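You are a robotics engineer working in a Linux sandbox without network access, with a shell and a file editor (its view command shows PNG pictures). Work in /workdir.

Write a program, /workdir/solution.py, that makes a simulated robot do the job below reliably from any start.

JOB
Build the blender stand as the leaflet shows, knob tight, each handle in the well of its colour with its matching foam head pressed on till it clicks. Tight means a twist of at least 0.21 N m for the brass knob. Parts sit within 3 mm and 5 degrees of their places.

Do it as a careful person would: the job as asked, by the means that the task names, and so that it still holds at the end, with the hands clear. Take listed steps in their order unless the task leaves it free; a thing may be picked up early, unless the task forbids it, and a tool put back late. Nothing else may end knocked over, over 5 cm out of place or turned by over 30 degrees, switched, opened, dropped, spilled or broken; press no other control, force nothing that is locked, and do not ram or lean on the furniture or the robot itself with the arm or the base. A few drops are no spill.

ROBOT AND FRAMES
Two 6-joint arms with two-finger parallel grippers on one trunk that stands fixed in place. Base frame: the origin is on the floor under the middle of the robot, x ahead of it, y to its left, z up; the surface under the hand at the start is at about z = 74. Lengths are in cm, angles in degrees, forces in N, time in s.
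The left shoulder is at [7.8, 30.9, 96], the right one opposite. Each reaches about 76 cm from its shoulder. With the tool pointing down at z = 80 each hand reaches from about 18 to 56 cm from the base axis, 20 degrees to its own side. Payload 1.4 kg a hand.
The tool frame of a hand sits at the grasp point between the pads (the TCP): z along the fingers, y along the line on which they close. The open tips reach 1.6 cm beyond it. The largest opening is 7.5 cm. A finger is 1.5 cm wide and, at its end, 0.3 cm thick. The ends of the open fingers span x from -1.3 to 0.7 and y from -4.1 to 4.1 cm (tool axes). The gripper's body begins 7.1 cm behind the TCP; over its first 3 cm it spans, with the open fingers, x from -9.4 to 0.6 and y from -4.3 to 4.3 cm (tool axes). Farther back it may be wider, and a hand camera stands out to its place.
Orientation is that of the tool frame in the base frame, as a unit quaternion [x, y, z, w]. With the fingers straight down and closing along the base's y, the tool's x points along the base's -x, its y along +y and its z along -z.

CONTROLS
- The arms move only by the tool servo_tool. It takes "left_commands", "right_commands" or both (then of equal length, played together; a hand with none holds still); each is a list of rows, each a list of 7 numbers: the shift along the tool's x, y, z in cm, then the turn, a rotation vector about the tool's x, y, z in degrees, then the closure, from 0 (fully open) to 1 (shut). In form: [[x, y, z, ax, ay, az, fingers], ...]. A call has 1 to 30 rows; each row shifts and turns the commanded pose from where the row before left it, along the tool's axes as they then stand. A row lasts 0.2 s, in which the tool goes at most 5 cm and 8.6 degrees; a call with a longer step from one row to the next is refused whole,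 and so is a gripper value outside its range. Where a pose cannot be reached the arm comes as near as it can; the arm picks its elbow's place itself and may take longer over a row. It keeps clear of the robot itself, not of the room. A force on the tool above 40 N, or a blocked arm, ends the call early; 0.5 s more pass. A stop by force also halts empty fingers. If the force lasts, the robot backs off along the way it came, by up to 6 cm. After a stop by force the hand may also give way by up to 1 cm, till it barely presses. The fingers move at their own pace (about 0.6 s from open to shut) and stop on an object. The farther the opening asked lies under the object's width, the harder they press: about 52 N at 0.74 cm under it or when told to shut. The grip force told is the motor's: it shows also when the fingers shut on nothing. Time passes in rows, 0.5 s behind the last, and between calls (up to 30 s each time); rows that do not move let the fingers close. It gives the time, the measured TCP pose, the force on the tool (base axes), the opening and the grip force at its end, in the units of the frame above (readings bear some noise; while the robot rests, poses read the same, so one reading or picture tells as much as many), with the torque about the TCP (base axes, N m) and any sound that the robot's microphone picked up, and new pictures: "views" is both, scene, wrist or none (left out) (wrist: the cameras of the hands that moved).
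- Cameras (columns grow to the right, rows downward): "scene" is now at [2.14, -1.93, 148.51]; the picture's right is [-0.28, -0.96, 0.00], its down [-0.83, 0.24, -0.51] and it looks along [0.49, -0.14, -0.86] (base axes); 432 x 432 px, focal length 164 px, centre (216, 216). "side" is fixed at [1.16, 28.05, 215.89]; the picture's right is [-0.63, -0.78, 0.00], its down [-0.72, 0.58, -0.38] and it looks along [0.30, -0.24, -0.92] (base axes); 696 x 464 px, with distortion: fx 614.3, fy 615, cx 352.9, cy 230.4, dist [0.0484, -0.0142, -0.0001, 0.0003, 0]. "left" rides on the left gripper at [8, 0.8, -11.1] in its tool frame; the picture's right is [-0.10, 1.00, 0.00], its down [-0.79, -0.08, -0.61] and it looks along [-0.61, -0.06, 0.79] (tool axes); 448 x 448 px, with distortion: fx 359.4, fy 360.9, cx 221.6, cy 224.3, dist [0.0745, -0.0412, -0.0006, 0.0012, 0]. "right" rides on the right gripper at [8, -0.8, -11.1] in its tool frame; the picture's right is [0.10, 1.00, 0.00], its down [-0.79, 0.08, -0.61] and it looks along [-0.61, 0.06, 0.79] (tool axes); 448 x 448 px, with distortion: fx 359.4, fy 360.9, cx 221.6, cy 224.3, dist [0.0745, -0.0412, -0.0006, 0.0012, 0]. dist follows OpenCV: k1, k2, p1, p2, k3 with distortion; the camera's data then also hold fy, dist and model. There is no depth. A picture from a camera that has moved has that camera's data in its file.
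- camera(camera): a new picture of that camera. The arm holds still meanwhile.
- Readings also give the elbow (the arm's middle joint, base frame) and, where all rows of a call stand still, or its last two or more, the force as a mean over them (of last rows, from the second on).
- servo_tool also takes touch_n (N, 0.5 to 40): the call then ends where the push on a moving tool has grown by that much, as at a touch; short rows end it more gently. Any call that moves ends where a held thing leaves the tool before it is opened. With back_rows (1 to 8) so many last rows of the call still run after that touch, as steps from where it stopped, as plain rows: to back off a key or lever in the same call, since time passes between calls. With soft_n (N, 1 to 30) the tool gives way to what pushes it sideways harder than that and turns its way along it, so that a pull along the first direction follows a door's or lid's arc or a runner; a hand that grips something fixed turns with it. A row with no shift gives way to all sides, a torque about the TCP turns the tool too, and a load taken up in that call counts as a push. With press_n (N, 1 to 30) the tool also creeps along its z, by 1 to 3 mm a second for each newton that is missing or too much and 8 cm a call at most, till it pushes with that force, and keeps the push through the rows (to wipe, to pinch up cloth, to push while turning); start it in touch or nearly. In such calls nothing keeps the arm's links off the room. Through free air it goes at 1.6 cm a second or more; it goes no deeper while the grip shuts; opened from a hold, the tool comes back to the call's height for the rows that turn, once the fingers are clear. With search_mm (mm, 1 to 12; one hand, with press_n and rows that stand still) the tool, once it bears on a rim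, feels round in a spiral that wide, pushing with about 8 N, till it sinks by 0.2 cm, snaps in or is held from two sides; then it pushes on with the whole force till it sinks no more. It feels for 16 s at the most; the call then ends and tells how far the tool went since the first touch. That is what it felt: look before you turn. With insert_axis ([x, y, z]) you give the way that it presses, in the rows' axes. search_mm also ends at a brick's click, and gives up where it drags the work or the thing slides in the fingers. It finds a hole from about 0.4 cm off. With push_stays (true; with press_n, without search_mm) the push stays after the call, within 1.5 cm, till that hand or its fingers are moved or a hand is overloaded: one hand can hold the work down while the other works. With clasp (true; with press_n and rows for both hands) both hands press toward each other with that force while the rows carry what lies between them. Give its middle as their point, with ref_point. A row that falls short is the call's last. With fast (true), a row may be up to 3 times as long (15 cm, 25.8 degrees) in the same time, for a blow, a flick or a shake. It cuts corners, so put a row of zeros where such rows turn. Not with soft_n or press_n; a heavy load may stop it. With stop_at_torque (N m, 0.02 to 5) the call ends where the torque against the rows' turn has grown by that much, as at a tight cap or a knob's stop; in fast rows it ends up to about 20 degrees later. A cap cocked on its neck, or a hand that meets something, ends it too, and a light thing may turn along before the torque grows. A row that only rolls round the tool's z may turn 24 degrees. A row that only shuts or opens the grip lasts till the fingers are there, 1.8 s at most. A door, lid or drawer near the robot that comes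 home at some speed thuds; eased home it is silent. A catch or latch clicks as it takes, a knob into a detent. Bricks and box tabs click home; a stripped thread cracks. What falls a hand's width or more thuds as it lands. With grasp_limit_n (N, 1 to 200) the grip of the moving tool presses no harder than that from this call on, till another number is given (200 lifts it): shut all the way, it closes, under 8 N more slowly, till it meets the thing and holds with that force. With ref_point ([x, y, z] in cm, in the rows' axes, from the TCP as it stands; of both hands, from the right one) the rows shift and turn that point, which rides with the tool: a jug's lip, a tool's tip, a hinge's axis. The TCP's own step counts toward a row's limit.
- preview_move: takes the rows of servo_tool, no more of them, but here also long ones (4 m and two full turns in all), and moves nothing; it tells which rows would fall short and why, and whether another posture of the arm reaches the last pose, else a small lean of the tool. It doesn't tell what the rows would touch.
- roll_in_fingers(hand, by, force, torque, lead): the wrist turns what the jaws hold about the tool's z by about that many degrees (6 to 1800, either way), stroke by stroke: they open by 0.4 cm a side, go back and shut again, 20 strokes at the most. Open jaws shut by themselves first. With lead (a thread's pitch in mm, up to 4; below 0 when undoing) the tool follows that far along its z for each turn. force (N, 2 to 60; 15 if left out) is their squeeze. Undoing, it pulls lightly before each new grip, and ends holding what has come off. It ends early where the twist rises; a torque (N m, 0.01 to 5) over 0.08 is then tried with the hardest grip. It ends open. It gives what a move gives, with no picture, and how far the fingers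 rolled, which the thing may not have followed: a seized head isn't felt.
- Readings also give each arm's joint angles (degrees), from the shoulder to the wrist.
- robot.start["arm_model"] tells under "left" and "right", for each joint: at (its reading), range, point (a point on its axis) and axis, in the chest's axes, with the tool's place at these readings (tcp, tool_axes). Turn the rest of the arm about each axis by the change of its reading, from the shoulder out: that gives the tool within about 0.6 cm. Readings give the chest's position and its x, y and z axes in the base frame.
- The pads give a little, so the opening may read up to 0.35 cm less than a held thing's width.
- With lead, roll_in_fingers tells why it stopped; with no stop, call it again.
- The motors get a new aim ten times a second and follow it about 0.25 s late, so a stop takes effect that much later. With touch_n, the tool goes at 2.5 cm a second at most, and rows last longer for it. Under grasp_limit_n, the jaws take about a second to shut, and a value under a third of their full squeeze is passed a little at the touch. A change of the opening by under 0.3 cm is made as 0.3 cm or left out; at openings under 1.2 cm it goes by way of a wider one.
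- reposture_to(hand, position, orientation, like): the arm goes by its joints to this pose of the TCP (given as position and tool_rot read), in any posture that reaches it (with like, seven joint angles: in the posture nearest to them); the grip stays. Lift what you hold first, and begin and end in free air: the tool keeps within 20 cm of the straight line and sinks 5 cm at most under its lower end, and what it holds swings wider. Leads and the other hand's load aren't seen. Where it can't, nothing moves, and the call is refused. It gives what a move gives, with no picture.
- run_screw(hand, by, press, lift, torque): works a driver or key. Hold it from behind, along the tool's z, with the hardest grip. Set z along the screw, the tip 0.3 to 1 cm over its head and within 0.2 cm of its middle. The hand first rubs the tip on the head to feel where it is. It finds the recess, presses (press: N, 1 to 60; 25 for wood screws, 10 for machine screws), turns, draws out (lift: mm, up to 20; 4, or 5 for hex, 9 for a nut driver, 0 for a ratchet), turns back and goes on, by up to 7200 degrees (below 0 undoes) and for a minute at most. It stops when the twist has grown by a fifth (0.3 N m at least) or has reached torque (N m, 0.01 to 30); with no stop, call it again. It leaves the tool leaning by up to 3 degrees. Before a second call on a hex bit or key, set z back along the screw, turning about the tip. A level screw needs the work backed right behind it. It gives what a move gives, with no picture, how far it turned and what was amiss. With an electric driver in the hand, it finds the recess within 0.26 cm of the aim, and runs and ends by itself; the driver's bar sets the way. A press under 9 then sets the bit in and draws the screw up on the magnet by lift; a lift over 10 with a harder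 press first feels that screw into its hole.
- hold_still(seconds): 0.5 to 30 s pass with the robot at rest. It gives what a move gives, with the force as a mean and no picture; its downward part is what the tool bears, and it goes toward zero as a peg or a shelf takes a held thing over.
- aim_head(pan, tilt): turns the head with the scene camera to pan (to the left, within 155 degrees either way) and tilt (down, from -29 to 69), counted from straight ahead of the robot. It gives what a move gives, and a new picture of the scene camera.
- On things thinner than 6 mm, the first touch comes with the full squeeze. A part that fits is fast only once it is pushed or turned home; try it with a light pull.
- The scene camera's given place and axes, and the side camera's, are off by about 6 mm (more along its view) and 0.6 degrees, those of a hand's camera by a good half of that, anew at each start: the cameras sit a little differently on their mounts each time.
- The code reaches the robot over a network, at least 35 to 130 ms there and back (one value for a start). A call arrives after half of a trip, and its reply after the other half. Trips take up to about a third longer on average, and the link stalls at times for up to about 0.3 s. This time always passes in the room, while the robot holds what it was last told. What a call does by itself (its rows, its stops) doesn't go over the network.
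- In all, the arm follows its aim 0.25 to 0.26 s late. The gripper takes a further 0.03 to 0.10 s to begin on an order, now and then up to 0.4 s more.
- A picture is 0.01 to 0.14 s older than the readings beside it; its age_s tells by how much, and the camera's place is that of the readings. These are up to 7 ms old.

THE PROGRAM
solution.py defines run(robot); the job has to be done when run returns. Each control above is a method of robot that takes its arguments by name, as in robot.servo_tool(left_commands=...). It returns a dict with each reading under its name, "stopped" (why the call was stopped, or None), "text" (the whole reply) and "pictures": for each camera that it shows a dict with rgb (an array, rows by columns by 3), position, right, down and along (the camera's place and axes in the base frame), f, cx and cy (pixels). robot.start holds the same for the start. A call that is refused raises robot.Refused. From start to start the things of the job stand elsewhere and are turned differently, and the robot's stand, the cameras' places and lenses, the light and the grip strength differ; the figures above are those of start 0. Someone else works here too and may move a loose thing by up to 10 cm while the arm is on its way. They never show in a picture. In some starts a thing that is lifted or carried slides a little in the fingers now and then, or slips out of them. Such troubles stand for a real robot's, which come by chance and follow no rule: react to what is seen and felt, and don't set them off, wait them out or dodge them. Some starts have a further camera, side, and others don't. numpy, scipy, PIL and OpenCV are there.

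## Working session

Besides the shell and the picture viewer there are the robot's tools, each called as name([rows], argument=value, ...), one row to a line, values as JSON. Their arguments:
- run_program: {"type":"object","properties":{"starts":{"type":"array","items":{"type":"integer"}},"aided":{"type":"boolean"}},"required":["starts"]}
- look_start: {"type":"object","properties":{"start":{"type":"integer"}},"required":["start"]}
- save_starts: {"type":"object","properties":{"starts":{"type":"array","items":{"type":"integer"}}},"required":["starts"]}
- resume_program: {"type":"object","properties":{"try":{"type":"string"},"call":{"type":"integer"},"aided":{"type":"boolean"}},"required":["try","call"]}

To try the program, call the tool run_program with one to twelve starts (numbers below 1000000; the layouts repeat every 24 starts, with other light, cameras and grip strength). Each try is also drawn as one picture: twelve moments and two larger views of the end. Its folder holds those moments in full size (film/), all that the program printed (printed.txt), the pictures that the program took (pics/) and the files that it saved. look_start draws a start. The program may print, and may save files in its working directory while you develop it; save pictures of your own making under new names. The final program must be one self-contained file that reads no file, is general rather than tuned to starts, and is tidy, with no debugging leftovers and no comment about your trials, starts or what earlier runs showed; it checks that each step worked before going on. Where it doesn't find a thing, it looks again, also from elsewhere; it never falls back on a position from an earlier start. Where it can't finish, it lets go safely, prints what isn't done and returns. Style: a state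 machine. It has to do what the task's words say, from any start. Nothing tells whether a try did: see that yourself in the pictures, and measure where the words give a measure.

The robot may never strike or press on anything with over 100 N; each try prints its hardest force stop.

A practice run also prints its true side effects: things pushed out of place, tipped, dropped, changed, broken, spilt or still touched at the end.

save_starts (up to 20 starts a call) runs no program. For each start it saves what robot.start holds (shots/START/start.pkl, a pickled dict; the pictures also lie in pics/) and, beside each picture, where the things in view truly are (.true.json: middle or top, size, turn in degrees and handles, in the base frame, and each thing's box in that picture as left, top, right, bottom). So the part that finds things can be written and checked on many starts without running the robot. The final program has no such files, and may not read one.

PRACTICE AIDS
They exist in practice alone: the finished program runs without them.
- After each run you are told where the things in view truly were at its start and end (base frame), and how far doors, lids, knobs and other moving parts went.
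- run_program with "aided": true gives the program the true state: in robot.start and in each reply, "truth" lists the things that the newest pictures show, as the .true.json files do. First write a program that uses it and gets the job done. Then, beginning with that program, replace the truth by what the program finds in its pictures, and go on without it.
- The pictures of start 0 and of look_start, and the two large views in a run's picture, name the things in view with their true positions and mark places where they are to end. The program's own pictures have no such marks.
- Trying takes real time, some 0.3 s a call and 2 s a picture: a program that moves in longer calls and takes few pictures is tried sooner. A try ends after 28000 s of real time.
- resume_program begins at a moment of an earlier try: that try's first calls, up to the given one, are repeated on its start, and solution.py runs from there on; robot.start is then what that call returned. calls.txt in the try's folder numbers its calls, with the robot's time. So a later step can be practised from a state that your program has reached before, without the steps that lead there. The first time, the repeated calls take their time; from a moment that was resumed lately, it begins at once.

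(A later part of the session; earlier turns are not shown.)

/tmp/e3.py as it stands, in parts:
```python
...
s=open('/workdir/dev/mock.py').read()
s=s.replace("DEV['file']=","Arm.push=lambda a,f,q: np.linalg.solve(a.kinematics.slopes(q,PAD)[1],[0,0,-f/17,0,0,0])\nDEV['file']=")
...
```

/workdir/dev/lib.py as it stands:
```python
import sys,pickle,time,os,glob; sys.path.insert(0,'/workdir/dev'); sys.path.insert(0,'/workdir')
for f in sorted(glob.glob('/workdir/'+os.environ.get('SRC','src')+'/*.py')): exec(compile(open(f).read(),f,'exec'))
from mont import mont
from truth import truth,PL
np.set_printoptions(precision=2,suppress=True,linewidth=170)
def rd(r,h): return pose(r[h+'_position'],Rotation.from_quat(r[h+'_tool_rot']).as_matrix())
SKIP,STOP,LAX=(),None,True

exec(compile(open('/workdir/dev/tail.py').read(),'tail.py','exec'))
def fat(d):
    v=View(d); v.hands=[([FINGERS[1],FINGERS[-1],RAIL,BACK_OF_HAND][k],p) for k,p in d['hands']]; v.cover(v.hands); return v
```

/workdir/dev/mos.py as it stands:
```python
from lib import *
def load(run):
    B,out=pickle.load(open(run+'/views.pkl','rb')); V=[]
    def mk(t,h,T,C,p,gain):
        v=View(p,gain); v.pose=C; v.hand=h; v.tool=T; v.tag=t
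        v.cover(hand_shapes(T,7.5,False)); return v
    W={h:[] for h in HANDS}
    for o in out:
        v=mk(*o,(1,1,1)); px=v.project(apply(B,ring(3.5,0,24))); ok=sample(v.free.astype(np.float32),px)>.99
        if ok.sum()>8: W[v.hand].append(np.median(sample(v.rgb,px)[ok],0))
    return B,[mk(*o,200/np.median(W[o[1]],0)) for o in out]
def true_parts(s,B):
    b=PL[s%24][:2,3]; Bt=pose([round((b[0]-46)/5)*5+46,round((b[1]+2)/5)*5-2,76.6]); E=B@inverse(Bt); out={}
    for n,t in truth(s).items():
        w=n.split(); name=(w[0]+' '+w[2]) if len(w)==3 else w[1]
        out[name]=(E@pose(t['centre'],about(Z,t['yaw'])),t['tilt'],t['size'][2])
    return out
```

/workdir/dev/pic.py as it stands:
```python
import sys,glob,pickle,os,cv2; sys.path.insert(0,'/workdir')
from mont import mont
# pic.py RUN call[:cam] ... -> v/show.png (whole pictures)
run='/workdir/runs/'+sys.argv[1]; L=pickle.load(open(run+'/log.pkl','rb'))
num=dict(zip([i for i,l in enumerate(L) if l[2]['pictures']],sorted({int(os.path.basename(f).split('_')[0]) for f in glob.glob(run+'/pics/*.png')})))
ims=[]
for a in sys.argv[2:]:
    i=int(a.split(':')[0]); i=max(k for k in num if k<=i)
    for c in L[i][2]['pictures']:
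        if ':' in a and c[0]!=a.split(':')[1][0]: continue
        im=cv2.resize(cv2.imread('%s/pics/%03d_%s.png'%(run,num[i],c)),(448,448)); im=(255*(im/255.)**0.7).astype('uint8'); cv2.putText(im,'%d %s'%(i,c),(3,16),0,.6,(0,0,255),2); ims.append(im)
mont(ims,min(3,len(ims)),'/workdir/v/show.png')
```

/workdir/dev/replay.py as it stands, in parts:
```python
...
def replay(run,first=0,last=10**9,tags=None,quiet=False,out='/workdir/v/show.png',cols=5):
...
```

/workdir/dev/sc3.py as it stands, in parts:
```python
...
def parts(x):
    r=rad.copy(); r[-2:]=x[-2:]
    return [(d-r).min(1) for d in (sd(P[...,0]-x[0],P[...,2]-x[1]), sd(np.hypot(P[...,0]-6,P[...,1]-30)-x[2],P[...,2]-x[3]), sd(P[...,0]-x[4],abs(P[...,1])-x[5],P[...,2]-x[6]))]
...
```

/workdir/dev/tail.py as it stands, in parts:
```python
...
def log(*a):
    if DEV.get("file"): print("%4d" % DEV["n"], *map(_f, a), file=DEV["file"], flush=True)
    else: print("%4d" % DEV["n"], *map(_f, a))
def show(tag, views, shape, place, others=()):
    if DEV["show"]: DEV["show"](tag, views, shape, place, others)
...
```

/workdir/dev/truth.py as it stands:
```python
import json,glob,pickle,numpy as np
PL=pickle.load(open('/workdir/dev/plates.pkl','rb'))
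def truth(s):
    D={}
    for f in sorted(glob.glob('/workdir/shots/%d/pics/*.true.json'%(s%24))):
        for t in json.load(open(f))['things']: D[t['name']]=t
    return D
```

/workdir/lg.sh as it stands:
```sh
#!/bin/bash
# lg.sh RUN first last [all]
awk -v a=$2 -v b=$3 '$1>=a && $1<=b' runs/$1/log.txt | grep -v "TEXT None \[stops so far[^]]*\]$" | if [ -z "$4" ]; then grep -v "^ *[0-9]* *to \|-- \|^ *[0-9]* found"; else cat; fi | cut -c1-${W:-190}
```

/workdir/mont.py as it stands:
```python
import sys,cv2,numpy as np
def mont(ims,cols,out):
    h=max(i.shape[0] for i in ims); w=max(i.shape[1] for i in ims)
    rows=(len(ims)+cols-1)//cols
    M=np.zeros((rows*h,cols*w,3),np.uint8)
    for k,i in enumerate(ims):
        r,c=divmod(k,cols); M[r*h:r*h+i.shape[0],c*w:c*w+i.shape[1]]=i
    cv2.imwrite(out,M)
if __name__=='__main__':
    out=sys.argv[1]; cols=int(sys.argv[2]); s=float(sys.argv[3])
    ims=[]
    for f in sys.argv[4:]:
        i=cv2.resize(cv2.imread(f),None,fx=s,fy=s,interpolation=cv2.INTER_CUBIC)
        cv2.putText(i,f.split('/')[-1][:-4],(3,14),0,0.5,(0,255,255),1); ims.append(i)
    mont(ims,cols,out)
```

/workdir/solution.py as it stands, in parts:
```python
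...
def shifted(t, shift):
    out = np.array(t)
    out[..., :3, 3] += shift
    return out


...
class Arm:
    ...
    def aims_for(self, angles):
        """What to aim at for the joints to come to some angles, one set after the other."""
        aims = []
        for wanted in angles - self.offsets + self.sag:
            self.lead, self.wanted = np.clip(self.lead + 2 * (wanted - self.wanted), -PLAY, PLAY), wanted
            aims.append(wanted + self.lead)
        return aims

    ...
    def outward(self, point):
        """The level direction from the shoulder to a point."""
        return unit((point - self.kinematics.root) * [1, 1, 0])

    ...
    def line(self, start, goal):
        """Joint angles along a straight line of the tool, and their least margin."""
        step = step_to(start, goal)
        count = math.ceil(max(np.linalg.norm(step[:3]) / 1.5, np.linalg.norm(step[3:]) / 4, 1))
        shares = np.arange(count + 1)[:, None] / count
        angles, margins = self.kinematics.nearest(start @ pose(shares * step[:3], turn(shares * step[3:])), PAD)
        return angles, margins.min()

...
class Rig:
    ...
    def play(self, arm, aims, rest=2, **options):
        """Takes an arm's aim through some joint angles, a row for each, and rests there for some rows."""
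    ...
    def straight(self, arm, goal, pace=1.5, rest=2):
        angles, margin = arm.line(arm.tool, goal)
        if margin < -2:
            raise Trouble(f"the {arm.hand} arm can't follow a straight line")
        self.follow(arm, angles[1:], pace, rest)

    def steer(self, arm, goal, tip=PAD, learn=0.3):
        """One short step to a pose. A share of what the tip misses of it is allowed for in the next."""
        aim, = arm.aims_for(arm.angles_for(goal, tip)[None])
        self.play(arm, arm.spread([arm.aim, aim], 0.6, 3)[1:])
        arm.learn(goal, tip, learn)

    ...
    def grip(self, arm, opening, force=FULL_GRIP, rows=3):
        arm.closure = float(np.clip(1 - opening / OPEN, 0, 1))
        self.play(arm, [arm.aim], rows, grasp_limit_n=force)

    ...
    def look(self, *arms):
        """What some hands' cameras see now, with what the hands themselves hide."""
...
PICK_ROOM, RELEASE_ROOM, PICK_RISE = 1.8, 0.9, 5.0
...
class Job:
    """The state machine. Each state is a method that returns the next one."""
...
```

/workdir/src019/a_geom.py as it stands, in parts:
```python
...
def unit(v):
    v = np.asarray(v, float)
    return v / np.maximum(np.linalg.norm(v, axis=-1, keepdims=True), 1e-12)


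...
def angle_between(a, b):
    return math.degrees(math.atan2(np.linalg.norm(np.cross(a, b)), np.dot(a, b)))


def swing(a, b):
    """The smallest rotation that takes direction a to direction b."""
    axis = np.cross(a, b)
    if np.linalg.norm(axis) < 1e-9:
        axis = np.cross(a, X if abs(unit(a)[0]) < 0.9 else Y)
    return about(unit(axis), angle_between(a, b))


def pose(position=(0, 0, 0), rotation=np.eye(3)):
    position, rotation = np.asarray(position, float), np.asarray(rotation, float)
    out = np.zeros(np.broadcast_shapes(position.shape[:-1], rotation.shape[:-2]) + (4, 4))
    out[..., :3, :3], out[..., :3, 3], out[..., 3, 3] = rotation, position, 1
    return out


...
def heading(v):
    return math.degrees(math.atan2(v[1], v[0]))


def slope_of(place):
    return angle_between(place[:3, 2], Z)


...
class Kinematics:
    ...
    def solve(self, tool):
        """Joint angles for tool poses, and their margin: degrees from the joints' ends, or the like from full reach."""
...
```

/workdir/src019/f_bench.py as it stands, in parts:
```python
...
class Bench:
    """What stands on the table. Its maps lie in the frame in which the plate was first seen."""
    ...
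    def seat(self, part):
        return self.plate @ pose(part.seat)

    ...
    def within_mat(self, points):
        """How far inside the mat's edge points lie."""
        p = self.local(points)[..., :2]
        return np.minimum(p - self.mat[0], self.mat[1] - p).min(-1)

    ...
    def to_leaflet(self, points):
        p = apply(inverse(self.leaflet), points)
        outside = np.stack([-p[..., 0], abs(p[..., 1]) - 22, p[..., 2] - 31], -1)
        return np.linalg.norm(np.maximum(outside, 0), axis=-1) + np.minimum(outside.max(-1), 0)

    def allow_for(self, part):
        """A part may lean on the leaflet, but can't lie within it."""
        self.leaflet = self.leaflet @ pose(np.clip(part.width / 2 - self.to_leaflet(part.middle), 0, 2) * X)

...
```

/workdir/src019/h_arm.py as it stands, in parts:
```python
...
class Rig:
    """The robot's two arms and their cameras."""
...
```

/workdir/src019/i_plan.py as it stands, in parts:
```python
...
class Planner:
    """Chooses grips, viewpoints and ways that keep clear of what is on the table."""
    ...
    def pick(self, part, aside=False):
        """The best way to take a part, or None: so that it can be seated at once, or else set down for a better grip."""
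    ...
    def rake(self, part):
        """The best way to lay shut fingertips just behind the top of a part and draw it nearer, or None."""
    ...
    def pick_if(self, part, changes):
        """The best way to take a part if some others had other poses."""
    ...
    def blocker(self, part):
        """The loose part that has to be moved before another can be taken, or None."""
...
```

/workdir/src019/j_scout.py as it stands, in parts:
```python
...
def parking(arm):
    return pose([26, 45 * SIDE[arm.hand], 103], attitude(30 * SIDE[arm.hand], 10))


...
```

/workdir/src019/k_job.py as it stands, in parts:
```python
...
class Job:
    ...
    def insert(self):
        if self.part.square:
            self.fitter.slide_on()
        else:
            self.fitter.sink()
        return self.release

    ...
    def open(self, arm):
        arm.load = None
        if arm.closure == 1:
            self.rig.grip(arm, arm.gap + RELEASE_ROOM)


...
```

```bash
cd /workdir && cat dev/t30.py; cat dev/t3.py; W=200 ./lg.sh 019_start62 50 60 all | cut -c1-160; cat dev/rp.py
```

```text
from mos import *
class R: pass
def setup(s):
    r=R(); r.start=pickle.load(open('/workdir/shots/%d/start.pkl'%s,'rb')); rig=Rig(r)
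    b0=PL[s][:2,3]; B=pose([round((b0[0]-46)/5)*5+46,round((b0[1]+2)/5)*5-2,76.6]); b=Bench(B); b.clutter=[]
    b.mat=np.array([[-21.5,-34],[12.8,34]]); b.leaflet=B@pose([16.5,0,-2.6],about(Y,30))
    f='/workdir/runs/008_start%d/bench.pkl'%s
    if os.path.exists(f): d=pickle.load(open(f,'rb')); b.leaflet=B@inverse(d['plate'])@d['leaflet']; b.clutter=d['clutter']
    for n,(T,tilt,h) in true_parts(s,B).items():
        if n not in b.parts: continue
        p=b.parts[n]; p.keyed=tilt<25 or not p.square; R_=T[:3,:3]@about(Y,tilt if tilt>35 else 0); p.pose=pose(T[:3,3]-R_[:,2]*p.height/2,R_)
    return rig,b,Planner(rig,b)
if __name__=='__main__':
  for s,n in ((11,'yellow head'),(16,'orange head')):
    rig,b,P=setup(s); p=b.parts[n]; print(s,p.middle,slope_of(p.pose),b.within_mat(p.middle),b.to_leaflet(p.middle),[(o.name,o.middle) for o in b.parts.values() if o.pose is not None and o is not p and np.linalg.norm(o.middle-p.middle)<12])
    for arm in rig.arms:
        tools=p.pose@pose(p.grip*Z)@GRIPS
        c=P.hold_costs(arm,tools,p.width+PICK_ROOM,PICK_RISE,(n,)); m=arm.kinematics.solve(tools)[1]
        print(arm.hand,'margin',[(int(t),round(x,1)) for t,x in zip(GRID,m.max(1)) if -12<x<8][:24])
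        print(arm.hand,'pick',[(int(t),round(x,1)) for t,x in zip(GRID,c.min(1)) if np.isfinite(x)])
        ways=P.detours(p)[arm]; on=np.min([t.min(1) for _,_,t in ways],0)
        print(arm.hand,'onward',[(int(t),round(x,1)) for t,x in zip(GRID,on) if np.isfinite(x) and abs(t)>80])
  print(rig.arms[0].kinematics.limits)
from mos import *
class R: pass
for s in map(int,sys.argv[1:]):
    r=R(); r.start=pickle.load(open('/workdir/shots/%d/start.pkl'%s,'rb')); rig=Rig(r)
    b0=PL[s][:2,3]; B=pose([round((b0[0]-46)/5)*5+46,round((b0[1]+2)/5)*5-2,76.6]); b=Bench(B); b.clutter=[]
    b.mat=np.array([[-21.5,-34],[12.8,34]]); b.leaflet=B@pose([16.5,0,-2.6],about(Y,30))
    f='/workdir/runs/008_start%d/bench.pkl'%s
    if os.path.exists(f): d=pickle.load(open(f,'rb')); b.leaflet=B@inverse(d['plate'])@d['leaflet']; b.clutter=d['clutter']
    for n,(T,tilt,h) in true_parts(s,B).items():
        if n not in b.parts: continue
        p=b.parts[n]; p.keyed=tilt<25 or not p.square; R_=T[:3,:3]@about(Y,tilt if tilt>35 else 0); p.pose=pose(T[:3,3]-R_[:,2]*p.height/2,R_)
    P=Planner(rig,b); out=[]; t0=time.time()
    si=[p for p in b.parts.values() if P.shut_in(p)]
    for p in si:
        c=P.pick(p,True); c.arm.load=Load(p,inverse(c.grip)); pl,seat=P.put(c.arm,True); c.arm.load=None; out.append('EARLY %s c%.0f t%.0f'%(p.name,c.cost,angle_between((c.pose@c.grip)[:3,2],-Z))); p.pose=pose(pl[:3,3]*[1,1,0]+[0,0,74.8]) if slope_of(pl)<30 else pl; p.keyed=slope_of(pl)<30 or not p.square
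    for n,p in b.parts.items():
        if p.pose is not None:
            try:
                c=P.pick(p)
                if c is None: bl=P.blocker(p); out.append('%s BLOCKED by %s'%(n,bl and bl.name)); p.pose=b.seat(p); continue
                c.arm.load=Load(p,inverse(c.grip)); pl,seat=P.put(c.arm); c.arm.load=None
                T=c.pose@c.grip; tilt=angle_between(T[:3,2],-Z)
                if c.cost>5 or not seat: out.append('%s %s c%.0f t%.0f%s'%(n,c.arm.hand[0],c.cost,tilt,'' if seat else ' DOWN%.0f'%angle_between(pl[:3,2],Z)))
            except Trouble as e: out.append(str(e).upper())
        p.pose=b.seat(p); p.seated=True
    print(s,B[:2,3],'; '.join(out),'%.0fs'%(time.time()-t0),flush=True)
  54 plate [51.94 -2.82 76.60] -1.21 16 [[-0.63 0.47 -0.12 -3.29 0.04 -1.26] [-2.47 0.26 0.25 -0.69 -3.02 -0.23]]
  54 found disc 0.91 [56.95 -23.26 76.03] 0.00
  54 found blue handle 0.77 [48.37 11.70 79.15] 0.00
  54 found yellow handle 0.85 [36.26 6.42 78.89] 0.00
  54 found green handle 0.73 [42.78 29.42 79.17] 0.00
  54 found knob 0.83 [54.81 13.30 75.70] 0.00
  54 found teal head 0.87 [36.25 -25.78 75.96] 0.00
  54 found blue head 0.87 [31.28 -25.06 75.95] 0.00
  54 found purple head 0.89 [34.39 0.25 75.85] 0.00
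  54 found pink head 0.85 [34.27 -32.99 75.81] 0.00
  54 found red head 0.86 [34.12 -6.37 75.80] 0.00
  54 found orange head 0.79 [50.80 -37.36 75.75] 0.00
  54 found yellow head 0.88 [55.49 -36.39 75.89] 0.00
  54 found green head 0.89 [36.68 -19.77 75.87] 0.00
  54 found sleeve 0.75 [67.09 1.65 75.26] 82.55
  54 found teal handle 0.67 [66.36 9.02 78.22] 0.00
  54 found purple handle 0.52 [49.03 26.82 78.87] 0.00
  54 found pink handle 0.62 [52.97 19.13 78.87] 0.00
  54 found red handle 0.67 [53.91 25.34 78.87] 0.00
  54 found orange handle 0.61 [32.08 19.08 78.70] 0.00
  54 found spacer 0.53 [42.73 20.06 76.36] 0.00
  54 shut in []
  54 -- choose 
  54 -- locate spacer
  59 inspect spacer [42.80 20.06 74.80] slope 0.05 yaw -34.17 share 0.73 68 like 0.59 [0.05 0.05 0.05 0.05 85.02] [1.32 1.32 1.32 1.31 0.75]
  59   bore [0.88 0.80]
  59 -- plan spacer
  59 -- approach spacer
  59 pick left cost 3.62 angles [-17.40 22.85 133.58 -10.66 -7.57 -10.89] tilt 34.96
from replay import *
import lib
a=sys.argv; replay('/workdir/runs/'+a[1],int(a[2]),int(a[3]),a[4].split(',') if len(a)>4 else None,quiet=True)
```

```bash
cd /workdir && cat dev/replay.py; cat dev/lib.py | head -30; cat dev/mos.py | head -40
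```

```text
"""replay.py RUN [first last]: runs the current source on a recorded try; draws the fits of calls first..last into v/show.png"""
from lib import *
import lib
class End(BaseException): pass
class Replay:
    class Refused(Exception): pass
    def __init__(s,run,last=10**9):
        s.run=run; s.L=pickle.load(open(run+'/log.pkl','rb')); s.num=dict(zip([i for i,l in enumerate(s.L) if l[2]['pictures']],sorted({int(os.path.basename(f).split('_')[0]) for f in glob.glob(run+'/pics/*.png')}))); s.i=0; s.last=last; s.start=s.get(0)
    def get(s,i):
        r=dict(s.L[i][2]); r['pictures']={c:dict(p,rgb=cv2.imread('%s/pics/%03d_%s.png'%(s.run,s.num[i],c))[...,::-1].copy()) for c,p in r['pictures'].items()}
        return r
    def __getattr__(s,name):
        def call(**kw):
            if name=='reposture_to' and s.i+1<len(s.L) and s.L[s.i+1][0]!=name: return s.get(s.i)
            s.i+=1
            if s.i>=len(s.L) or s.i>s.last: raise End()
            n,k,_=s.L[s.i]
            if n!=name or set(k)!=set(kw): print('DIVERGED at',s.i); raise End()
            DEV['n']=s.i; return s.get(s.i)
        return call
def overlay(view,shape,place,others=(),half=3.2,size=330):
    c=apply(place,np.mean([p.middle for p in shape.pieces],0)); half=max(half,max(p.radius+np.linalg.norm(apply(place,p.middle)-c) for p in shape.pieces)*1.15)
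    px=view.project(c); k=size/2/(half*view.focal[0]/np.linalg.norm(c-view.eye))
    M=np.array([[-k,0,size/2+k*px[0]],[0,-k,size/2+k*px[1]]])
    im=cv2.warpAffine(np.clip(view.rgb*getattr(view,"gain",1),0,255).astype(np.uint8)[...,::-1].copy(),M,(size,size),flags=cv2.INTER_CUBIC)
    for sh,pl,col in [(s,p,(0,255,255)) for s,p in others]+[(shape,place,(255,0,255))]:
        for pts,_,_,_ in sh.marks(view,pl,view.hands+[(s,p) for s,p in list(others)+[(shape,place)] if s is not sh]):
            for q in view.project(apply(pl,pts))@M[:,:2].T+M[:,2]: cv2.circle(im,tuple(np.rint(q).astype(int).tolist()),1,col,-1)
    return im
def replay(run,first=0,last=10**9,tags=None,quiet=False,out='/workdir/v/show.png',cols=5):
    ims=[]
    def sh(tag,views,shape,place,others):
        if DEV['n']>=first and (tags is None or tag in tags):
            for v in views:
                im=overlay(v,shape,place,others); cv2.putText(im,'%d %s'%(DEV['n'],tag),(3,14),0,.5,(0,0,255),2); ims.append(im)
    DEV['show']=sh; job=Job(Replay(run,last)); DEV['job']=job
    g=vars(lib); old=g['log']; g['log']=lambda *a: old(*a) if DEV['n']>=first and not quiet else None
    try: job.run()
    except End: pass
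    g['log']=old
    if ims: mont(ims[:30],cols,out)
    return job
if __name__=='__main__':
    a=sys.argv; replay('/workdir/runs/'+a[1],int(a[2]) if len(a)>2 else 0,int(a[3]) if len(a)>3 else 10**9,a[4].split(',') if len(a)>4 else None,quiet=True)
import sys,pickle,time,os,glob; sys.path.insert(0,'/workdir/dev'); sys.path.insert(0,'/workdir')
for f in sorted(glob.glob('/workdir/'+os.environ.get('SRC','src')+'/*.py')): exec(compile(open(f).read(),f,'exec'))
from mont import mont
from truth import truth,PL
np.set_printoptions(precision=2,suppress=True,linewidth=170)
def rd(r,h): return pose(r[h+'_position'],Rotation.from_quat(r[h+'_tool_rot']).as_matrix())
SKIP,STOP,LAX=(),None,True

exec(compile(open('/workdir/dev/tail.py').read(),'tail.py','exec'))
def fat(d):
    v=View(d); v.hands=[([FINGERS[1],FINGERS[-1],RAIL,BACK_OF_HAND][k],p) for k,p in d['hands']]; v.cover(v.hands); return v
from lib import *
def load(run):
    B,out=pickle.load(open(run+'/views.pkl','rb')); V=[]
    def mk(t,h,T,C,p,gain):
        v=View(p,gain); v.pose=C; v.hand=h; v.tool=T; v.tag=t
        v.cover(hand_shapes(T,7.5,False)); return v
    W={h:[] for h in HANDS}
    for o in out:
        v=mk(*o,(1,1,1)); px=v.project(apply(B,ring(3.5,0,24))); ok=sample(v.free.astype(np.float32),px)>.99
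        if ok.sum()>8: W[v.hand].append(np.median(sample(v.rgb,px)[ok],0))
    return B,[mk(*o,200/np.median(W[o[1]],0)) for o in out]
def true_parts(s,B):
    b=PL[s%24][:2,3]; Bt=pose([round((b[0]-46)/5)*5+46,round((b[1]+2)/5)*5-2,76.6]); E=B@inverse(Bt); out={}
    for n,t in truth(s).items():
        w=n.split(); name=(w[0]+' '+w[2]) if len(w)==3 else w[1]
        out[name]=(E@pose(t['centre'],about(Z,t['yaw'])),t['tilt'],t['size'][2])
    return out
```

```bash
cd /workdir/dev && cat > st.py <<'E'
"""st.py RUN call -> /tmp/state_RUN_call.pkl with the belief at that call (by replay of SRC)"""
from replay import *
def dump(run,call):
    job=replay('/workdir/runs/'+run,10**9,call,quiet=True); b=job.bench
    d=dict(frame=b.frame,plate=b.plate,mat=b.mat,leaflet=b.leaflet,clutter=b.clutter,parts={n:(p.pose,p.keyed,p.seated,p.fast) for n,p in b.parts.items()},
           arms=[(a.offsets,a.mount,a.read) for a in job.rig.arms],start={k:v for k,v in job.robot.start.items()})
    pickle.dump(d,open('/tmp/state_%s_%d.pkl'%(run,call),'wb'))
class R: pass
def restore(run,call):
    d=pickle.load(open('/tmp/state_%s_%d.pkl'%(run,call),'rb')); r=R(); r.start=d['start']; rig=Rig(r)
    for a,(o,m,rd_) in zip(rig.arms,d['arms']): a.offsets,a.mount=o,m; a.read=a.kinematics.solve(parking(a))[0]-o
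    b=Bench(d['frame']); b.plate,b.mat,b.leaflet,b.clutter=d['plate'],d['mat'],d['leaflet'],d['clutter']
    for n,v in d['parts'].items(): p=b.parts[n]; p.pose,p.keyed,p.seated,p.fast=v
    return rig,b,Planner(rig,b)
if __name__=='__main__': dump(sys.argv[1],int(sys.argv[2]))
E
(time SRC=src019 python st.py 019_start62 55) 2>&1 | tail -4 &
(time SRC=src019 python st.py 019_start64 55) 2>&1 | tail -4; wait
```

```text
real	0m25.113s
user	0m24.258s
sys	0m0.587s

real	0m28.075s
user	0m26.987s
sys	0m0.912s
```

```bash
cd /workdir/dev && cat > t40.py <<'E'
from st import *
rig,b,P=restore('019_start62',55); p=b.parts['sleeve']
print('mat',b.mat,'leaflet',b.leaflet[:3,3],slope_of(b.leaflet),heading(b.leaflet[:3,0]),'to leaflet',b.to_leaflet(p.middle),'in mat',b.within_mat(p.middle),p.pose[:3,2])
def desc(c): 
    if c is None: return None
    T=c.pose@c.grip; return c.arm.hand,round(c.cost,1),'tilt',round(angle_between(T[:3,2],-Z)),'yaw',round(heading(T[:3,2])),T[:3,3]
for tag in ('survey','inspected'):
    if tag=='inspected':
        ax=unit(np.array([3.9,1.12,0.02])); p.pose=pose([65.2,1.38,75.05],swing(Z,ax)); b.allow_for(p); print('to leaflet',b.to_leaflet(p.middle))
    others=[o for o in b.parts.values() if o is not p]
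    print(tag,'now',desc(P.pick(p,True)),'alone',desc(P.pick_if(p,dict.fromkeys(others))),'later',desc(P.pick_if(p,{o:b.seat(o) for o in others if o.step<=p.step})),'rake',desc(P.rake(p)),'blocker',P.blocker(p))
    t=b.parts['teal handle']; print(' teal',desc(P.pick(t,True)),desc(P.pick(t)))
E
python t40.py; W=200 ../lg.sh 019_start62 226 460 all 2>/dev/null | head -0; cd ..; grep -n "pick \|PRINT" runs/019_start62/log.txt | cut -c1-170
```

```text
mat [[-21.6 -34. ]
 [ 12.8  34. ]] leaflet [69.44 -4.19 74.  ] 29.2423212545308 -2.607378657668921 to leaflet 2.900485210611098 in mat -2.2486402690366702 [0.99 0.06 0.13]
survey now None alone ('left', np.float64(22.5), 'tilt', 44, 'yaw', -26, array([65.81,  1.95, 75.98])) later None rake ('left', np.float64(3.7), 'tilt', 50, 'yaw', -25, array([66.61,  1.87, 77.64])) blocker <lib.Part object at 0x7fa87eda6c40>
 teal ('left', np.float64(12.3), 'tilt', 50, 'yaw', 10, array([65.53,  8.88, 81.6 ])) ('left', np.float64(3.2), 'tilt', 50, 'yaw', 10, array([65.53,  8.88, 81.6 ]))
to leaflet 2.7809361025439294
inspected now None alone None later None rake ('left', np.float64(4.1), 'tilt', 45, 'yaw', -35, array([66.83,  2.28, 77.3 ])) blocker None
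 teal ('left', np.float64(12.3), 'tilt', 50, 'yaw', 10, array([65.53,  8.88, 81.6 ])) ('left', np.float64(3.2), 'tilt', 50, 'yaw', 10, array([65.53,  8.88, 81.6 ]))
30:  59 pick left cost 3.62 angles [-17.40 22.85 133.58 -10.66 -7.57 -10.89] tilt 34.96
83: 113 pick right cost 0.24 angles [5.44 48.16 86.54 16.75 -9.38 -16.47] tilt 29.93
152: 226 pick left cost 4.09 angles [-13.62 68.07 58.19 9.03 -5.75 -65.78] tilt 45.00
171: 256 pick left cost 8.87 angles [-22.13 75.94 39.80 24.16 22.43 69.39] tilt 45.00
190: 287 pick left cost 9.70 angles [-22.21 76.67 38.49 24.74 22.43 69.38] tilt 45.00
221: 362 pick left cost 4.00 angles [-12.89 68.19 58.21 8.89 -5.75 -65.78] tilt 45.00
253: 444 PRINT Trouble: the sleeve is nowhere to be seen.
265: 459 PRINT Trouble: no way to take the sleeve.
285: 515 PRINT Trouble: no way to take the sleeve.
290: 516 PRINT Not done: sleeve, knob, teal handle, blue handle, purple handle, pink handle, red handle, orange handle, yellow handle, green handle, teal head, blue head,
```

```bash
cd /workdir && W=200 ./lg.sh 019_start64 54 135 all | grep -v "found\|TEXT" | cut -c1-200 | head -70; python dev/pic.py 019_start64 58 60 64 
```

```text
  54 plate [60.76 8.75 76.59] 0.46 17 [[-0.01 0.31 -0.07 1.23 -1.98 1.41] [0.58 0.43 -0.31 -0.27 -0.21 2.06]]
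  54 shut in [orange head]
  54 -- choose 
  54 -- locate orange head
  58 inspect orange head [73.56 -3.25 74.82] slope 0.00 yaw 0.00 share 0.89 107 like 0.93 [0.00 0.00 0.00] [1.83 1.82 1.82]
  58 -- plan orange head
  58 -- approach orange head
  58 pick right cost 8.93 angles [20.07 79.84 46.55 -6.12 7.33 79.26] tilt 60.00
  61 hover [-0.05 0.58 0.20] share 0.90 76
  61 -- descend orange head
  65 -- draw_nearer orange head
  66   rake -0.30 miss [0.01 -0.03 -0.09] F [-11.65 -4.62 4.57]
  67   rake 0 miss [0.06 0.04 0.07] F [-4.07 -2.06 2.83]
  68   rake 0.20 miss [0.04 0.04 0.17] F [-5.75 -2.68 4.24]
  69   rake 0.40 miss [0.04 0.04 0.18] F [-9.39 -3.81 4.41]
  70   rake 0.60 miss [0.13 0.09 0.31] F [-11.49 -4.60 5.36]
  71   raked [-4.22 -1.64 -0.26] F [9.20 3.80 -4.30]
  73 -- choose orange head
  73 -- locate orange head
  77 inspect orange head [73.71 -2.99 74.86] slope 4.71 yaw 0.77 share 0.89 102 like 0.90 [11.54 24.31 5.86 4.71 98.44 129.02 174.84] [0.07 0.95 0.18 1.79 0.41 0.48 0.71]
  77 -- plan orange head
  77 -- approach orange head
  77 pick right cost 8.94 angles [22.90 81.38 41.00 -2.08 -7.63 -64.44] tilt 60.00
  80 hover [0.01 -0.28 0.15] share 0.90 79
  80 -- descend orange head
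  84 -- draw_nearer orange head
  85   rake -0.30 miss [0.03 0.02 -0.06] F [-13.02 -5.48 3.95]
  86   rake 0 miss [0.01 0.07 0.18] F [-0.61 -0.22 3.41]
  87   rake 0.20 miss [0.08 0.02 0.13] F [-9.06 -3.82 4.25]
  88   rake 0.40 miss [0.14 0.11 0.32] F [-12.69 -5.23 5.09]
  89   rake 0.60 miss [0.20 0.09 0.47] F [-7.12 -2.60 4.43]
  90   raked [-4.25 -1.63 -0.39] F [10.80 3.70 -4.90]
  92 -- choose orange head
  92 -- locate orange head
  96 inspect orange head [73.55 -3.33 74.81] slope 0.00 yaw 0.00 share 0.92 107 like 0.94 [0.00 52.80 0.00 0.00 85.98 164.51 173.50] [0.09 1.33 0.16 1.86 0.54 0.59 0.66]
  96 -- plan orange head
  96 -- approach orange head
  96 pick right cost 8.89 angles [23.08 79.72 46.83 -6.28 -7.32 -79.26] tilt 60.00
  99 hover [0.12 -0.01 0.30] share 0.88 71
  99 -- descend orange head
 103 -- draw_nearer orange head
 104   rake -0.30 miss [0.04 0.08 0.09] F [-0.38 0.11 3.13]
 105   rake 0 miss [0.12 0.06 0.05] F [-6.79 -2.51 4.09]
 106   rake 0.20 miss [0.07 -0.00 0.00] F [-12.13 -4.42 4.61]
 107   rake 0.40 miss [0.09 -0.03 0.12] F [-9.53 -3.38 4.65]
 108   rake 0.60 miss [0.15 -0.03 0.28] F [-11.87 -4.61 5.15]
 109   raked [-4.30 -1.71 -0.40] F [8.80 3.40 -5.20]
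 111 -- choose orange head
 111 -- locate orange head
 115 inspect orange head [73.43 -3.36 74.82] slope 0.00 yaw -0.00 share 0.91 105 like 0.94 [18.67 0.00 0.00] [0.11 1.85 0.16]
 115 -- plan orange head
 115 -- approach orange head
 115 pick right cost 8.74 angles [20.02 79.25 47.81 -6.79 7.32 79.25] tilt 60.00
 118 hover [-0.16 0.65 0.23] share 0.92 78
 118 -- descend orange head
 122 -- draw_nearer orange head
 123   rake -0.30 miss [0.07 -0.01 0.02] F [-7.27 -3.21 4.20]
 124   rake 0 miss [0.01 -0.00 -0.04] F [-7.26 -2.78 4.28]
 125   rake 0.20 miss [0.05 -0.04 -0.03] F [-11.84 -4.15 4.59]
 126   rake 0.40 miss [0.06 -0.02 0.13] F [-3.19 -1.47 3.49]
 127   rake 0.60 miss [0.15 0.03 0.30] F [-11.32 -4.42 5.65]
 128   raked [-4.14 -1.75 -0.36] F [9.20 3.40 -5.80]
 130 -- choose orange head
 130 -- locate orange head
 134 inspect orange head [73.62 -3.09 74.82] slope 12.57 yaw 0.72 share 0.70 82 like 0.83 [15.18 35.63 8.81 12.57 110.26 124.92 177.41] [0.06 1.21 0.20 1.53 0.31 0.39 0.61]
 134 -- plan orange head
 134 -- approach orange head
 134 pick right cost 8.57 angles [23.06 80.95 42.10 -2.76 -7.63 -64.44] tilt 60.00
```

View /workdir/v/show.png

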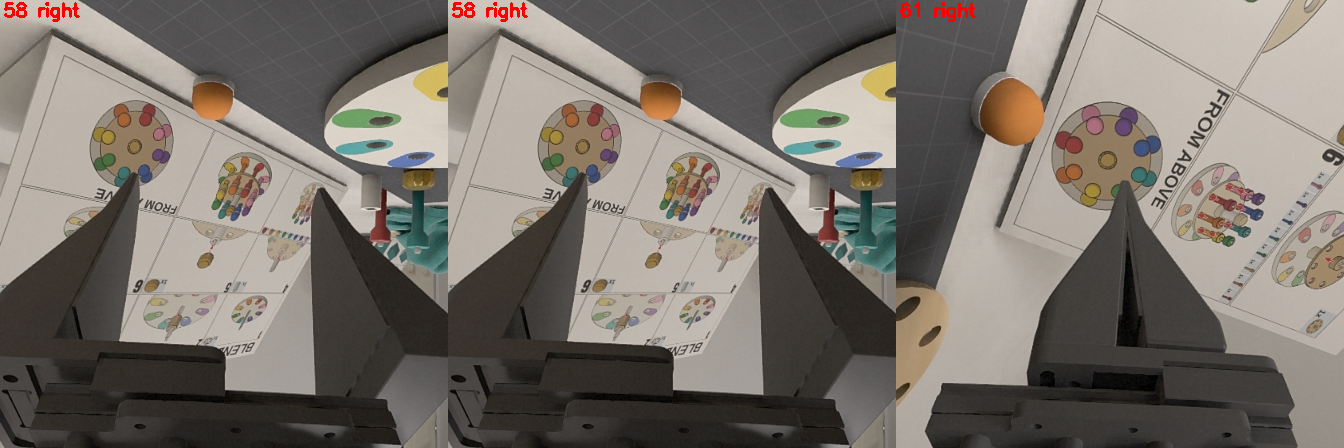

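```bash
cd /workdir && cat build.py; cat dev/tail.py; cat > dev/x_rake.py <<'E'
def _draw(self):
    part, arm, rig = self.part, self.arm, self.rig
    n = self.troubles[part]
    more, deep = [(0, 0.6), (0.7, 0.6), (0.7, 1.2), (1.0, 1.5)][n]
    out = arm.outward(part.middle)
    base = shifted(part.pose @ self.choice.grip, more * out)
    log("variant", more, deep, "margin", arm.kinematics.solve(shifted(base, -deep * Z))[1])
    for depth in np.arange(-0.6, deep + 0.01, 0.3):
        tool = shifted(base, -depth * Z)
        rig.steer(arm, tool, learn=0.3 * (depth < 0))
        log("  rake", depth, "miss", arm.tool[:3, 3] - tool[:3, 3], "F", arm.force)
    rig.look(arm)
    for k in range(1, 6):
        goal = shifted(tool, -k * out)
        rig.play(arm, arm.aims_for(arm.line(shifted(tool, (1 - k) * out), goal)[0][1:]))
        log("  pulled", k, arm.tool[:3, 3] - goal[:3, 3], "F", arm.force)
        rig.look(arm)
    self.troubles[part] += 1
    rig.straight(arm, shifted(goal, PICK_RISE * Z))
    rig.grip(arm, part.width + PICK_ROOM)
    return self.choose if n < 3 else None
Job.draw_nearer = _draw
STOP = "spacer"
E
python build.py dev dev/x_rake.py && tail -5 solution.py
```

```text
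import sys,glob,re
# build.py final | build.py dev [extra python lines...]
src=''.join(open(f).read() for f in sorted(glob.glob('/workdir/src/*.py')))
if sys.argv[1]=='final': out=''.join(l for l in src.splitlines(True) if not l.rstrip().endswith('# dev'))
else: out=src+'\nSKIP,STOP,LAX=(),None,False\n'+open('/workdir/dev/tail.py').read()+'\n'+'\n'.join(open(a).read() if a.endswith('.py') else a for a in sys.argv[2:])+'\n'
compile(out,'solution.py','exec'); open('/workdir/solution.py','w').write(out); print(len(out.splitlines()),'lines')


import pickle, os, re, time, traceback
np.set_printoptions(precision=2, suppress=True, linewidth=200)
DEV = {"n": 0, "t0": time.process_time(), "show": None}
def _f(a):
    if isinstance(a, (float, np.floating)): return "%.2f" % a
    if isinstance(a, (list, tuple)): return "[" + " ".join(_f(x) for x in a) + "]"
    if isinstance(a, np.ndarray): return "[" + " ".join(_f(float(x)) for x in a.ravel()) + "]"
    return str(a)
def log(*a):
    if DEV.get("file"): print("%4d" % DEV["n"], *map(_f, a), file=DEV["file"], flush=True)
    else: print("%4d" % DEV["n"], *map(_f, a))
def show(tag, views, shape, place, others=()):
    if DEV["show"]: DEV["show"](tag, views, shape, place, others)
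class Recorder:
    def __init__(s, robot):
        s.robot, s.start, s.Refused, s.log = robot, robot.start, robot.Refused, []
        s.keep("start", {}, robot.start)
    def keep(s, name, kw, r):
        r = dict(r); r["pictures"] = {c: {k: v for k, v in p.items() if k != "rgb"} for c, p in (r.get("pictures") or {}).items()}
        s.log.append((name, kw, r))
    def __getattr__(s, name):
        def call(**kw):
            r = getattr(s.robot, name)(**kw); DEV["n"] += 1; s.keep(name, kw, r)
            extra = [l for l in r["text"].split("\n") if not re.match(r"(t:|left|right|chest|head pan|stops so far)", l)]
            if extra or r["stopped"]: log("   TEXT", r["stopped"], extra)
            return r
        return call
def run(robot):
    rec = Recorder(robot); DEV["file"] = open("log.txt", "w")
    import builtins; globals()["print"] = lambda *a, **k: builtins.print(*a, **k) if k else log("PRINT", *a)
    try:
        job = Job(rec); DEV["job"] = job; job.run()
    except Exception:
        log("CRASH", traceback.format_exc()); builtins.print("CRASH")
    finally:
        log("cpu", time.process_time() - DEV["t0"], "sim", rec.log[-1][2]["t"])
        pickle.dump(rec.log, open("log.pkl", "wb"))
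2560 lines
    rig.grip(arm, part.width + PICK_ROOM)
    return self.choose if n < 3 else None
Job.draw_nearer = _draw
STOP = "spacer"
```

run_program(starts=[64])

```text
start 64: the program ran to its end; ended at 237 s after 141 calls; force stops 0; side effects: none; picture: runs/020_start64/film.png
truly, at the start (base frame, cm): thick spacer middle [40.3, 24.5, 76.5], turned -46.0 degrees; holed disc middle [68.0, -20.4, 76.0], turned -80.0 degrees; slim sleeve middle [73.1, 23.3, 76.8], turned -176.0 degrees; red blender handle middle [75.0, 32.3, 78.2], turned 166.0 degrees; orange blender handle middle [41.6, 12.4, 79.0], turned 102.0 degrees; yellow blender handle middle [62.6, 21.5, 79.0], turned 26.0 degrees; green blender handle middle [45.2, 1.7, 79.0], turned 69.0 degrees; teal blender handle middle [70.3, 32.1, 79.0], turned 117.0 degrees; blue blender handle middle [44.2, 17.5, 79.0], turned 171.0 degrees; purple blender handle middle [50.8, 31.4, 79.0], turned 7.0 degrees; pink blender handle middle [59.9, 36.0, 79.0], turned 155.0 degrees; brass knob middle [68.0, 23.0, 75.8], turned -90.0 degrees; red foam head middle [40.4, 2.1, 75.9], turned 81.0 degrees; orange foam head middle [73.9, -4.0, 75.9], turned 92.0 degrees; yellow foam head middle [51.7, -5.4, 75.9], turned -126.0 degrees; green foam head middle [50.1, -11.6, 75.9], turned -38.0 degrees
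truly, at the end (base frame, cm): thick spacer middle [40.3, 24.5, 76.5], turned -46.0 degrees; holed disc middle [68.0, -20.4, 76.0], turned -80.0 degrees; slim sleeve middle [73.1, 23.3, 76.8], turned -176.0 degrees; red blender handle middle [75.0, 32.3, 78.2], turned 166.0 degrees; orange blender handle middle [41.6, 12.4, 79.0], turned 102.0 degrees; yellow blender handle middle [62.6, 21.5, 79.0], turned 26.0 degrees; green blender handle middle [45.2, 1.7, 79.0], turned 69.0 degrees; teal blender handle middle [70.3, 32.1, 79.0], turned 117.0 degrees; blue blender handle middle [44.2, 17.5, 79.0], turned 171.0 degrees; purple blender handle middle [50.8, 31.4, 79.0], turned 7.0 degrees; pink blender handle middle [59.9, 36.0, 79.0], turned 155.0 degrees; brass knob middle [68.0, 23.0, 75.8], turned -90.0 degrees; red foam head middle [40.4, 2.1, 75.9], turned 81.0 degrees; orange foam head middle [43.2, -12.0, 75.9], turned 97.0 degrees; yellow foam head middle [51.7, -5.4, 75.9], turned -126.0 degrees; green foam head middle [50.1, -11.6, 75.9], turned -38.0 degrees
```

```bash
cd /workdir && W=200 ./lg.sh 020_start64 54 141 all | grep -v "found\|TEXT" | cut -c1-170 | head -80
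```

```text
  54 plate [60.71 8.74 76.59] 0.50 17 [[-0.07 0.22 0.06 1.16 -1.98 1.34] [0.58 0.41 -0.32 -0.22 -0.20 2.02]]
  54 shut in [orange head]
  54 -- choose 
  54 -- locate orange head
  58 inspect orange head [73.59 -3.29 74.82] slope 0.00 yaw -0.00 share 0.92 109 like 0.94 [0.00 0.00 0.00] [1.86 1.85 1.84]
  58 -- plan orange head
  58 -- approach orange head
  58 pick right cost 8.95 angles [23.09 79.89 46.45 -6.07 -7.33 -79.26] tilt 60.00
  61 hover [0.17 -0.04 0.30] share 0.90 71
  61 -- descend orange head
  65 -- _draw orange head
  65 variant 0 0.60 margin 7.60
  66   rake -0.60 miss [-0.01 0.01 -0.02] F [-0.49 -0.04 2.59]
  67   rake -0.30 miss [0.03 -0.03 -0.02] F [-12.39 -4.83 4.67]
  68   rake 0.00 miss [0.05 0.02 0.05] F [-12.70 -5.16 4.65]
  69   rake 0.30 miss [0.03 0.08 0.20] F [-3.61 -1.37 3.69]
  70   rake 0.60 miss [0.08 0.14 0.27] F [-11.07 -4.19 5.42]
  72   pulled 1 [0.27 0.24 0.47] F [10.14 3.85 -3.51]
  74   pulled 2 [-0.07 0.12 -0.28] F [10.25 3.90 -5.47]
  76   pulled 3 [-0.11 0.07 -0.20] F [9.53 3.80 -5.41]
  78   pulled 4 [-0.16 0.07 -0.18] F [9.31 3.68 -5.11]
  80   pulled 5 [-0.15 0.06 -0.19] F [8.61 3.13 -5.21]
  83 -- choose orange head
  83 -- locate orange head
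  87 inspect orange head [73.43 -3.30 74.82] slope 0.00 yaw 0.00 share 0.91 108 like 0.93 [0.00 0.00 0.00] [1.82 1.84 1.82]
  87 -- plan orange head
  87 -- approach orange head
  87 pick right cost 8.61 angles [22.79 80.18 43.57 -3.46 -7.63 -64.43] tilt 60.00
  90 hover [0.10 0.02 0.20] share 0.87 74
  90 -- descend orange head
  94 -- _draw orange head
  94 variant 0.70 0.60 margin 4.30
  95   rake -0.60 miss [0.10 0.05 0.12] F [-12.89 -4.85 3.57]
  96   rake -0.30 miss [0.14 0.05 0.18] F [-14.24 -5.23 3.98]
  97   rake 0.00 miss [0.09 0.04 0.14] F [-8.53 -2.87 3.61]
  98   rake 0.30 miss [0.05 0.02 0.04] F [-12.68 -4.68 4.81]
  99   rake 0.60 miss [0.17 -0.01 0.29] F [-12.88 -4.53 5.50]
 101   pulled 1 [0.24 0.18 0.49] F [10.56 4.24 -2.91]
 103   pulled 2 [0.24 0.21 0.42] F [10.65 4.22 -3.44]
 105   pulled 3 [0.24 0.20 0.36] F [9.90 3.62 -3.51]
 107   pulled 4 [0.02 0.11 -0.05] F [9.13 3.36 -3.53]
 109   pulled 5 [-0.22 -0.07 -0.38] F [7.39 2.78 -4.83]
 112 -- choose orange head
 112 -- locate orange head
 116 inspect orange head [71.32 -3.33 74.81] slope 0.00 yaw -0.00 share 0.87 108 like 0.94 [13.77 0.00 0.00] [1.11 1.81 1.81]
 116 -- plan orange head
 116 -- approach orange head
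 116 pick right cost 15.75 angles [22.66 81.17 37.11 6.75 2.18 1.53] tilt 55.00
 119 hover [-0.01 0.04 0.02] share 0.83 73
 119 -- descend orange head
 124 -- grasp orange head
 126 grasp: miss [0.30 0.02 0.23 -0.14 -0.32 -0.17] gap 2.58 of 2.79 force [-0.11 -0.10 10.04] moved [-0.01 0.02 -0.01 0.04 -0.07 -0.01] sag [0.01 0.16 0.02 -0.28 0.11 -0
 127 -- heft orange head
 128 held [-0.08 -0.06 -0.16 -0.53 -0.36 -0.00] share 0.88 38 gap 2.58
 128 -- carry orange head
 128 put False [42.81 -11.45 74.93] slope 5.00 angles [27.07 29.23 140.56 -39.37 1.20 1.87] tilt 49.60
 129 -- set_down orange head
 130    to 3.36 [-0.00 -0.01 -0.06 0.04 0.13 -0.19] F [0.31 -0.18 3.49] T [-0.10 0.08 -0.04] rise 3.33
 131    to 2.82 [-0.06 -0.05 -0.06 0.02 0.19 -0.21] F [0.00 -0.24 3.16] T [-0.12 0.04 -0.07] rise 2.80
 132    to 2.28 [-0.01 -0.04 -0.05 0.01 0.21 -0.21] F [-0.23 -0.51 3.52] T [-0.08 0.07 -0.03] rise 2.27
 133    to 1.74 [-0.09 -0.04 -0.09 0.04 0.28 -0.23] F [-0.42 -0.45 3.85] T [-0.10 0.08 -0.05] rise 1.70
 134    to 1.20 [-0.04 -0.04 -0.08 0.01 0.24 -0.14] F [-1.40 -0.62 3.41] T [-0.07 0.08 -0.06] rise 1.15
 135    to 0.86 [-0.03 0.01 -0.01 0.04 0.19 -0.12] F [-0.61 -0.86 3.43] T [-0.09 0.07 -0.02] rise 0.88
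 136    to 0.57 [-0.03 0.00 -0.01 0.08 0.18 -0.10] F [-0.01 0.11 4.14] T [-0.10 0.07 -0.08] rise 0.60
 137    to 0.27 [-0.02 -0.01 0.02 0.03 0.18 -0.12] F [-0.36 -0.28 4.02] T [-0.08 0.10 -0.04] rise 0.34
 138    to -0.02 [-0.01 -0.05 0.02 0.05 0.16 -0.16] F [-0.27 0.31 3.75] T [-0.06 0.07 -0.08] rise 0.04
 139    to -0.31 [0.00 -0.00 0.19 0.17 -0.08 -0.14] F [-8.48 -4.05 14.91] T [-0.04 0.06 -0.04] rise 0.16
 141 -- choose orange head
 141 cpu 33.46 sim 237.30
```

```bash
cd /workdir && cat > dev/strip.py <<'E'
import sys,glob,pickle,os,cv2; sys.path.insert(0,'/workdir')
from mont import mont
# strip.py RUN cols x0 y0 x1 y1 calls...
run='/workdir/runs/'+sys.argv[1]; L=pickle.load(open(run+'/log.pkl','rb')); cols,x0,y0,x1,y1=map(int,sys.argv[2:7])
num=dict(zip([i for i,l in enumerate(L) if l[2]['pictures']],sorted({int(os.path.basename(f).split('_')[0]) for f in glob.glob(run+'/pics/*.png')})))
ims=[]
for a in sys.argv[7:]:
    i=max(k for k in num if k<=int(a))
    for c in L[i][2]['pictures']:
        im=cv2.imread('%s/pics/%03d_%s.png'%(run,num[i],c))[y0:y1,x0:x1]; im=(255*(im/255.)**0.6).astype('uint8'); cv2.putText(im,'%d'%i,(3,16),0,.6,(0,0,255),2); ims.append(im)
mont(ims,cols,'/workdir/v/show.png')
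E
python dev/strip.py 020_start64 6 110 80 350 300 71 73 75 77 79 81 100 102 104 106 108 110
```

```text
(no output)
```

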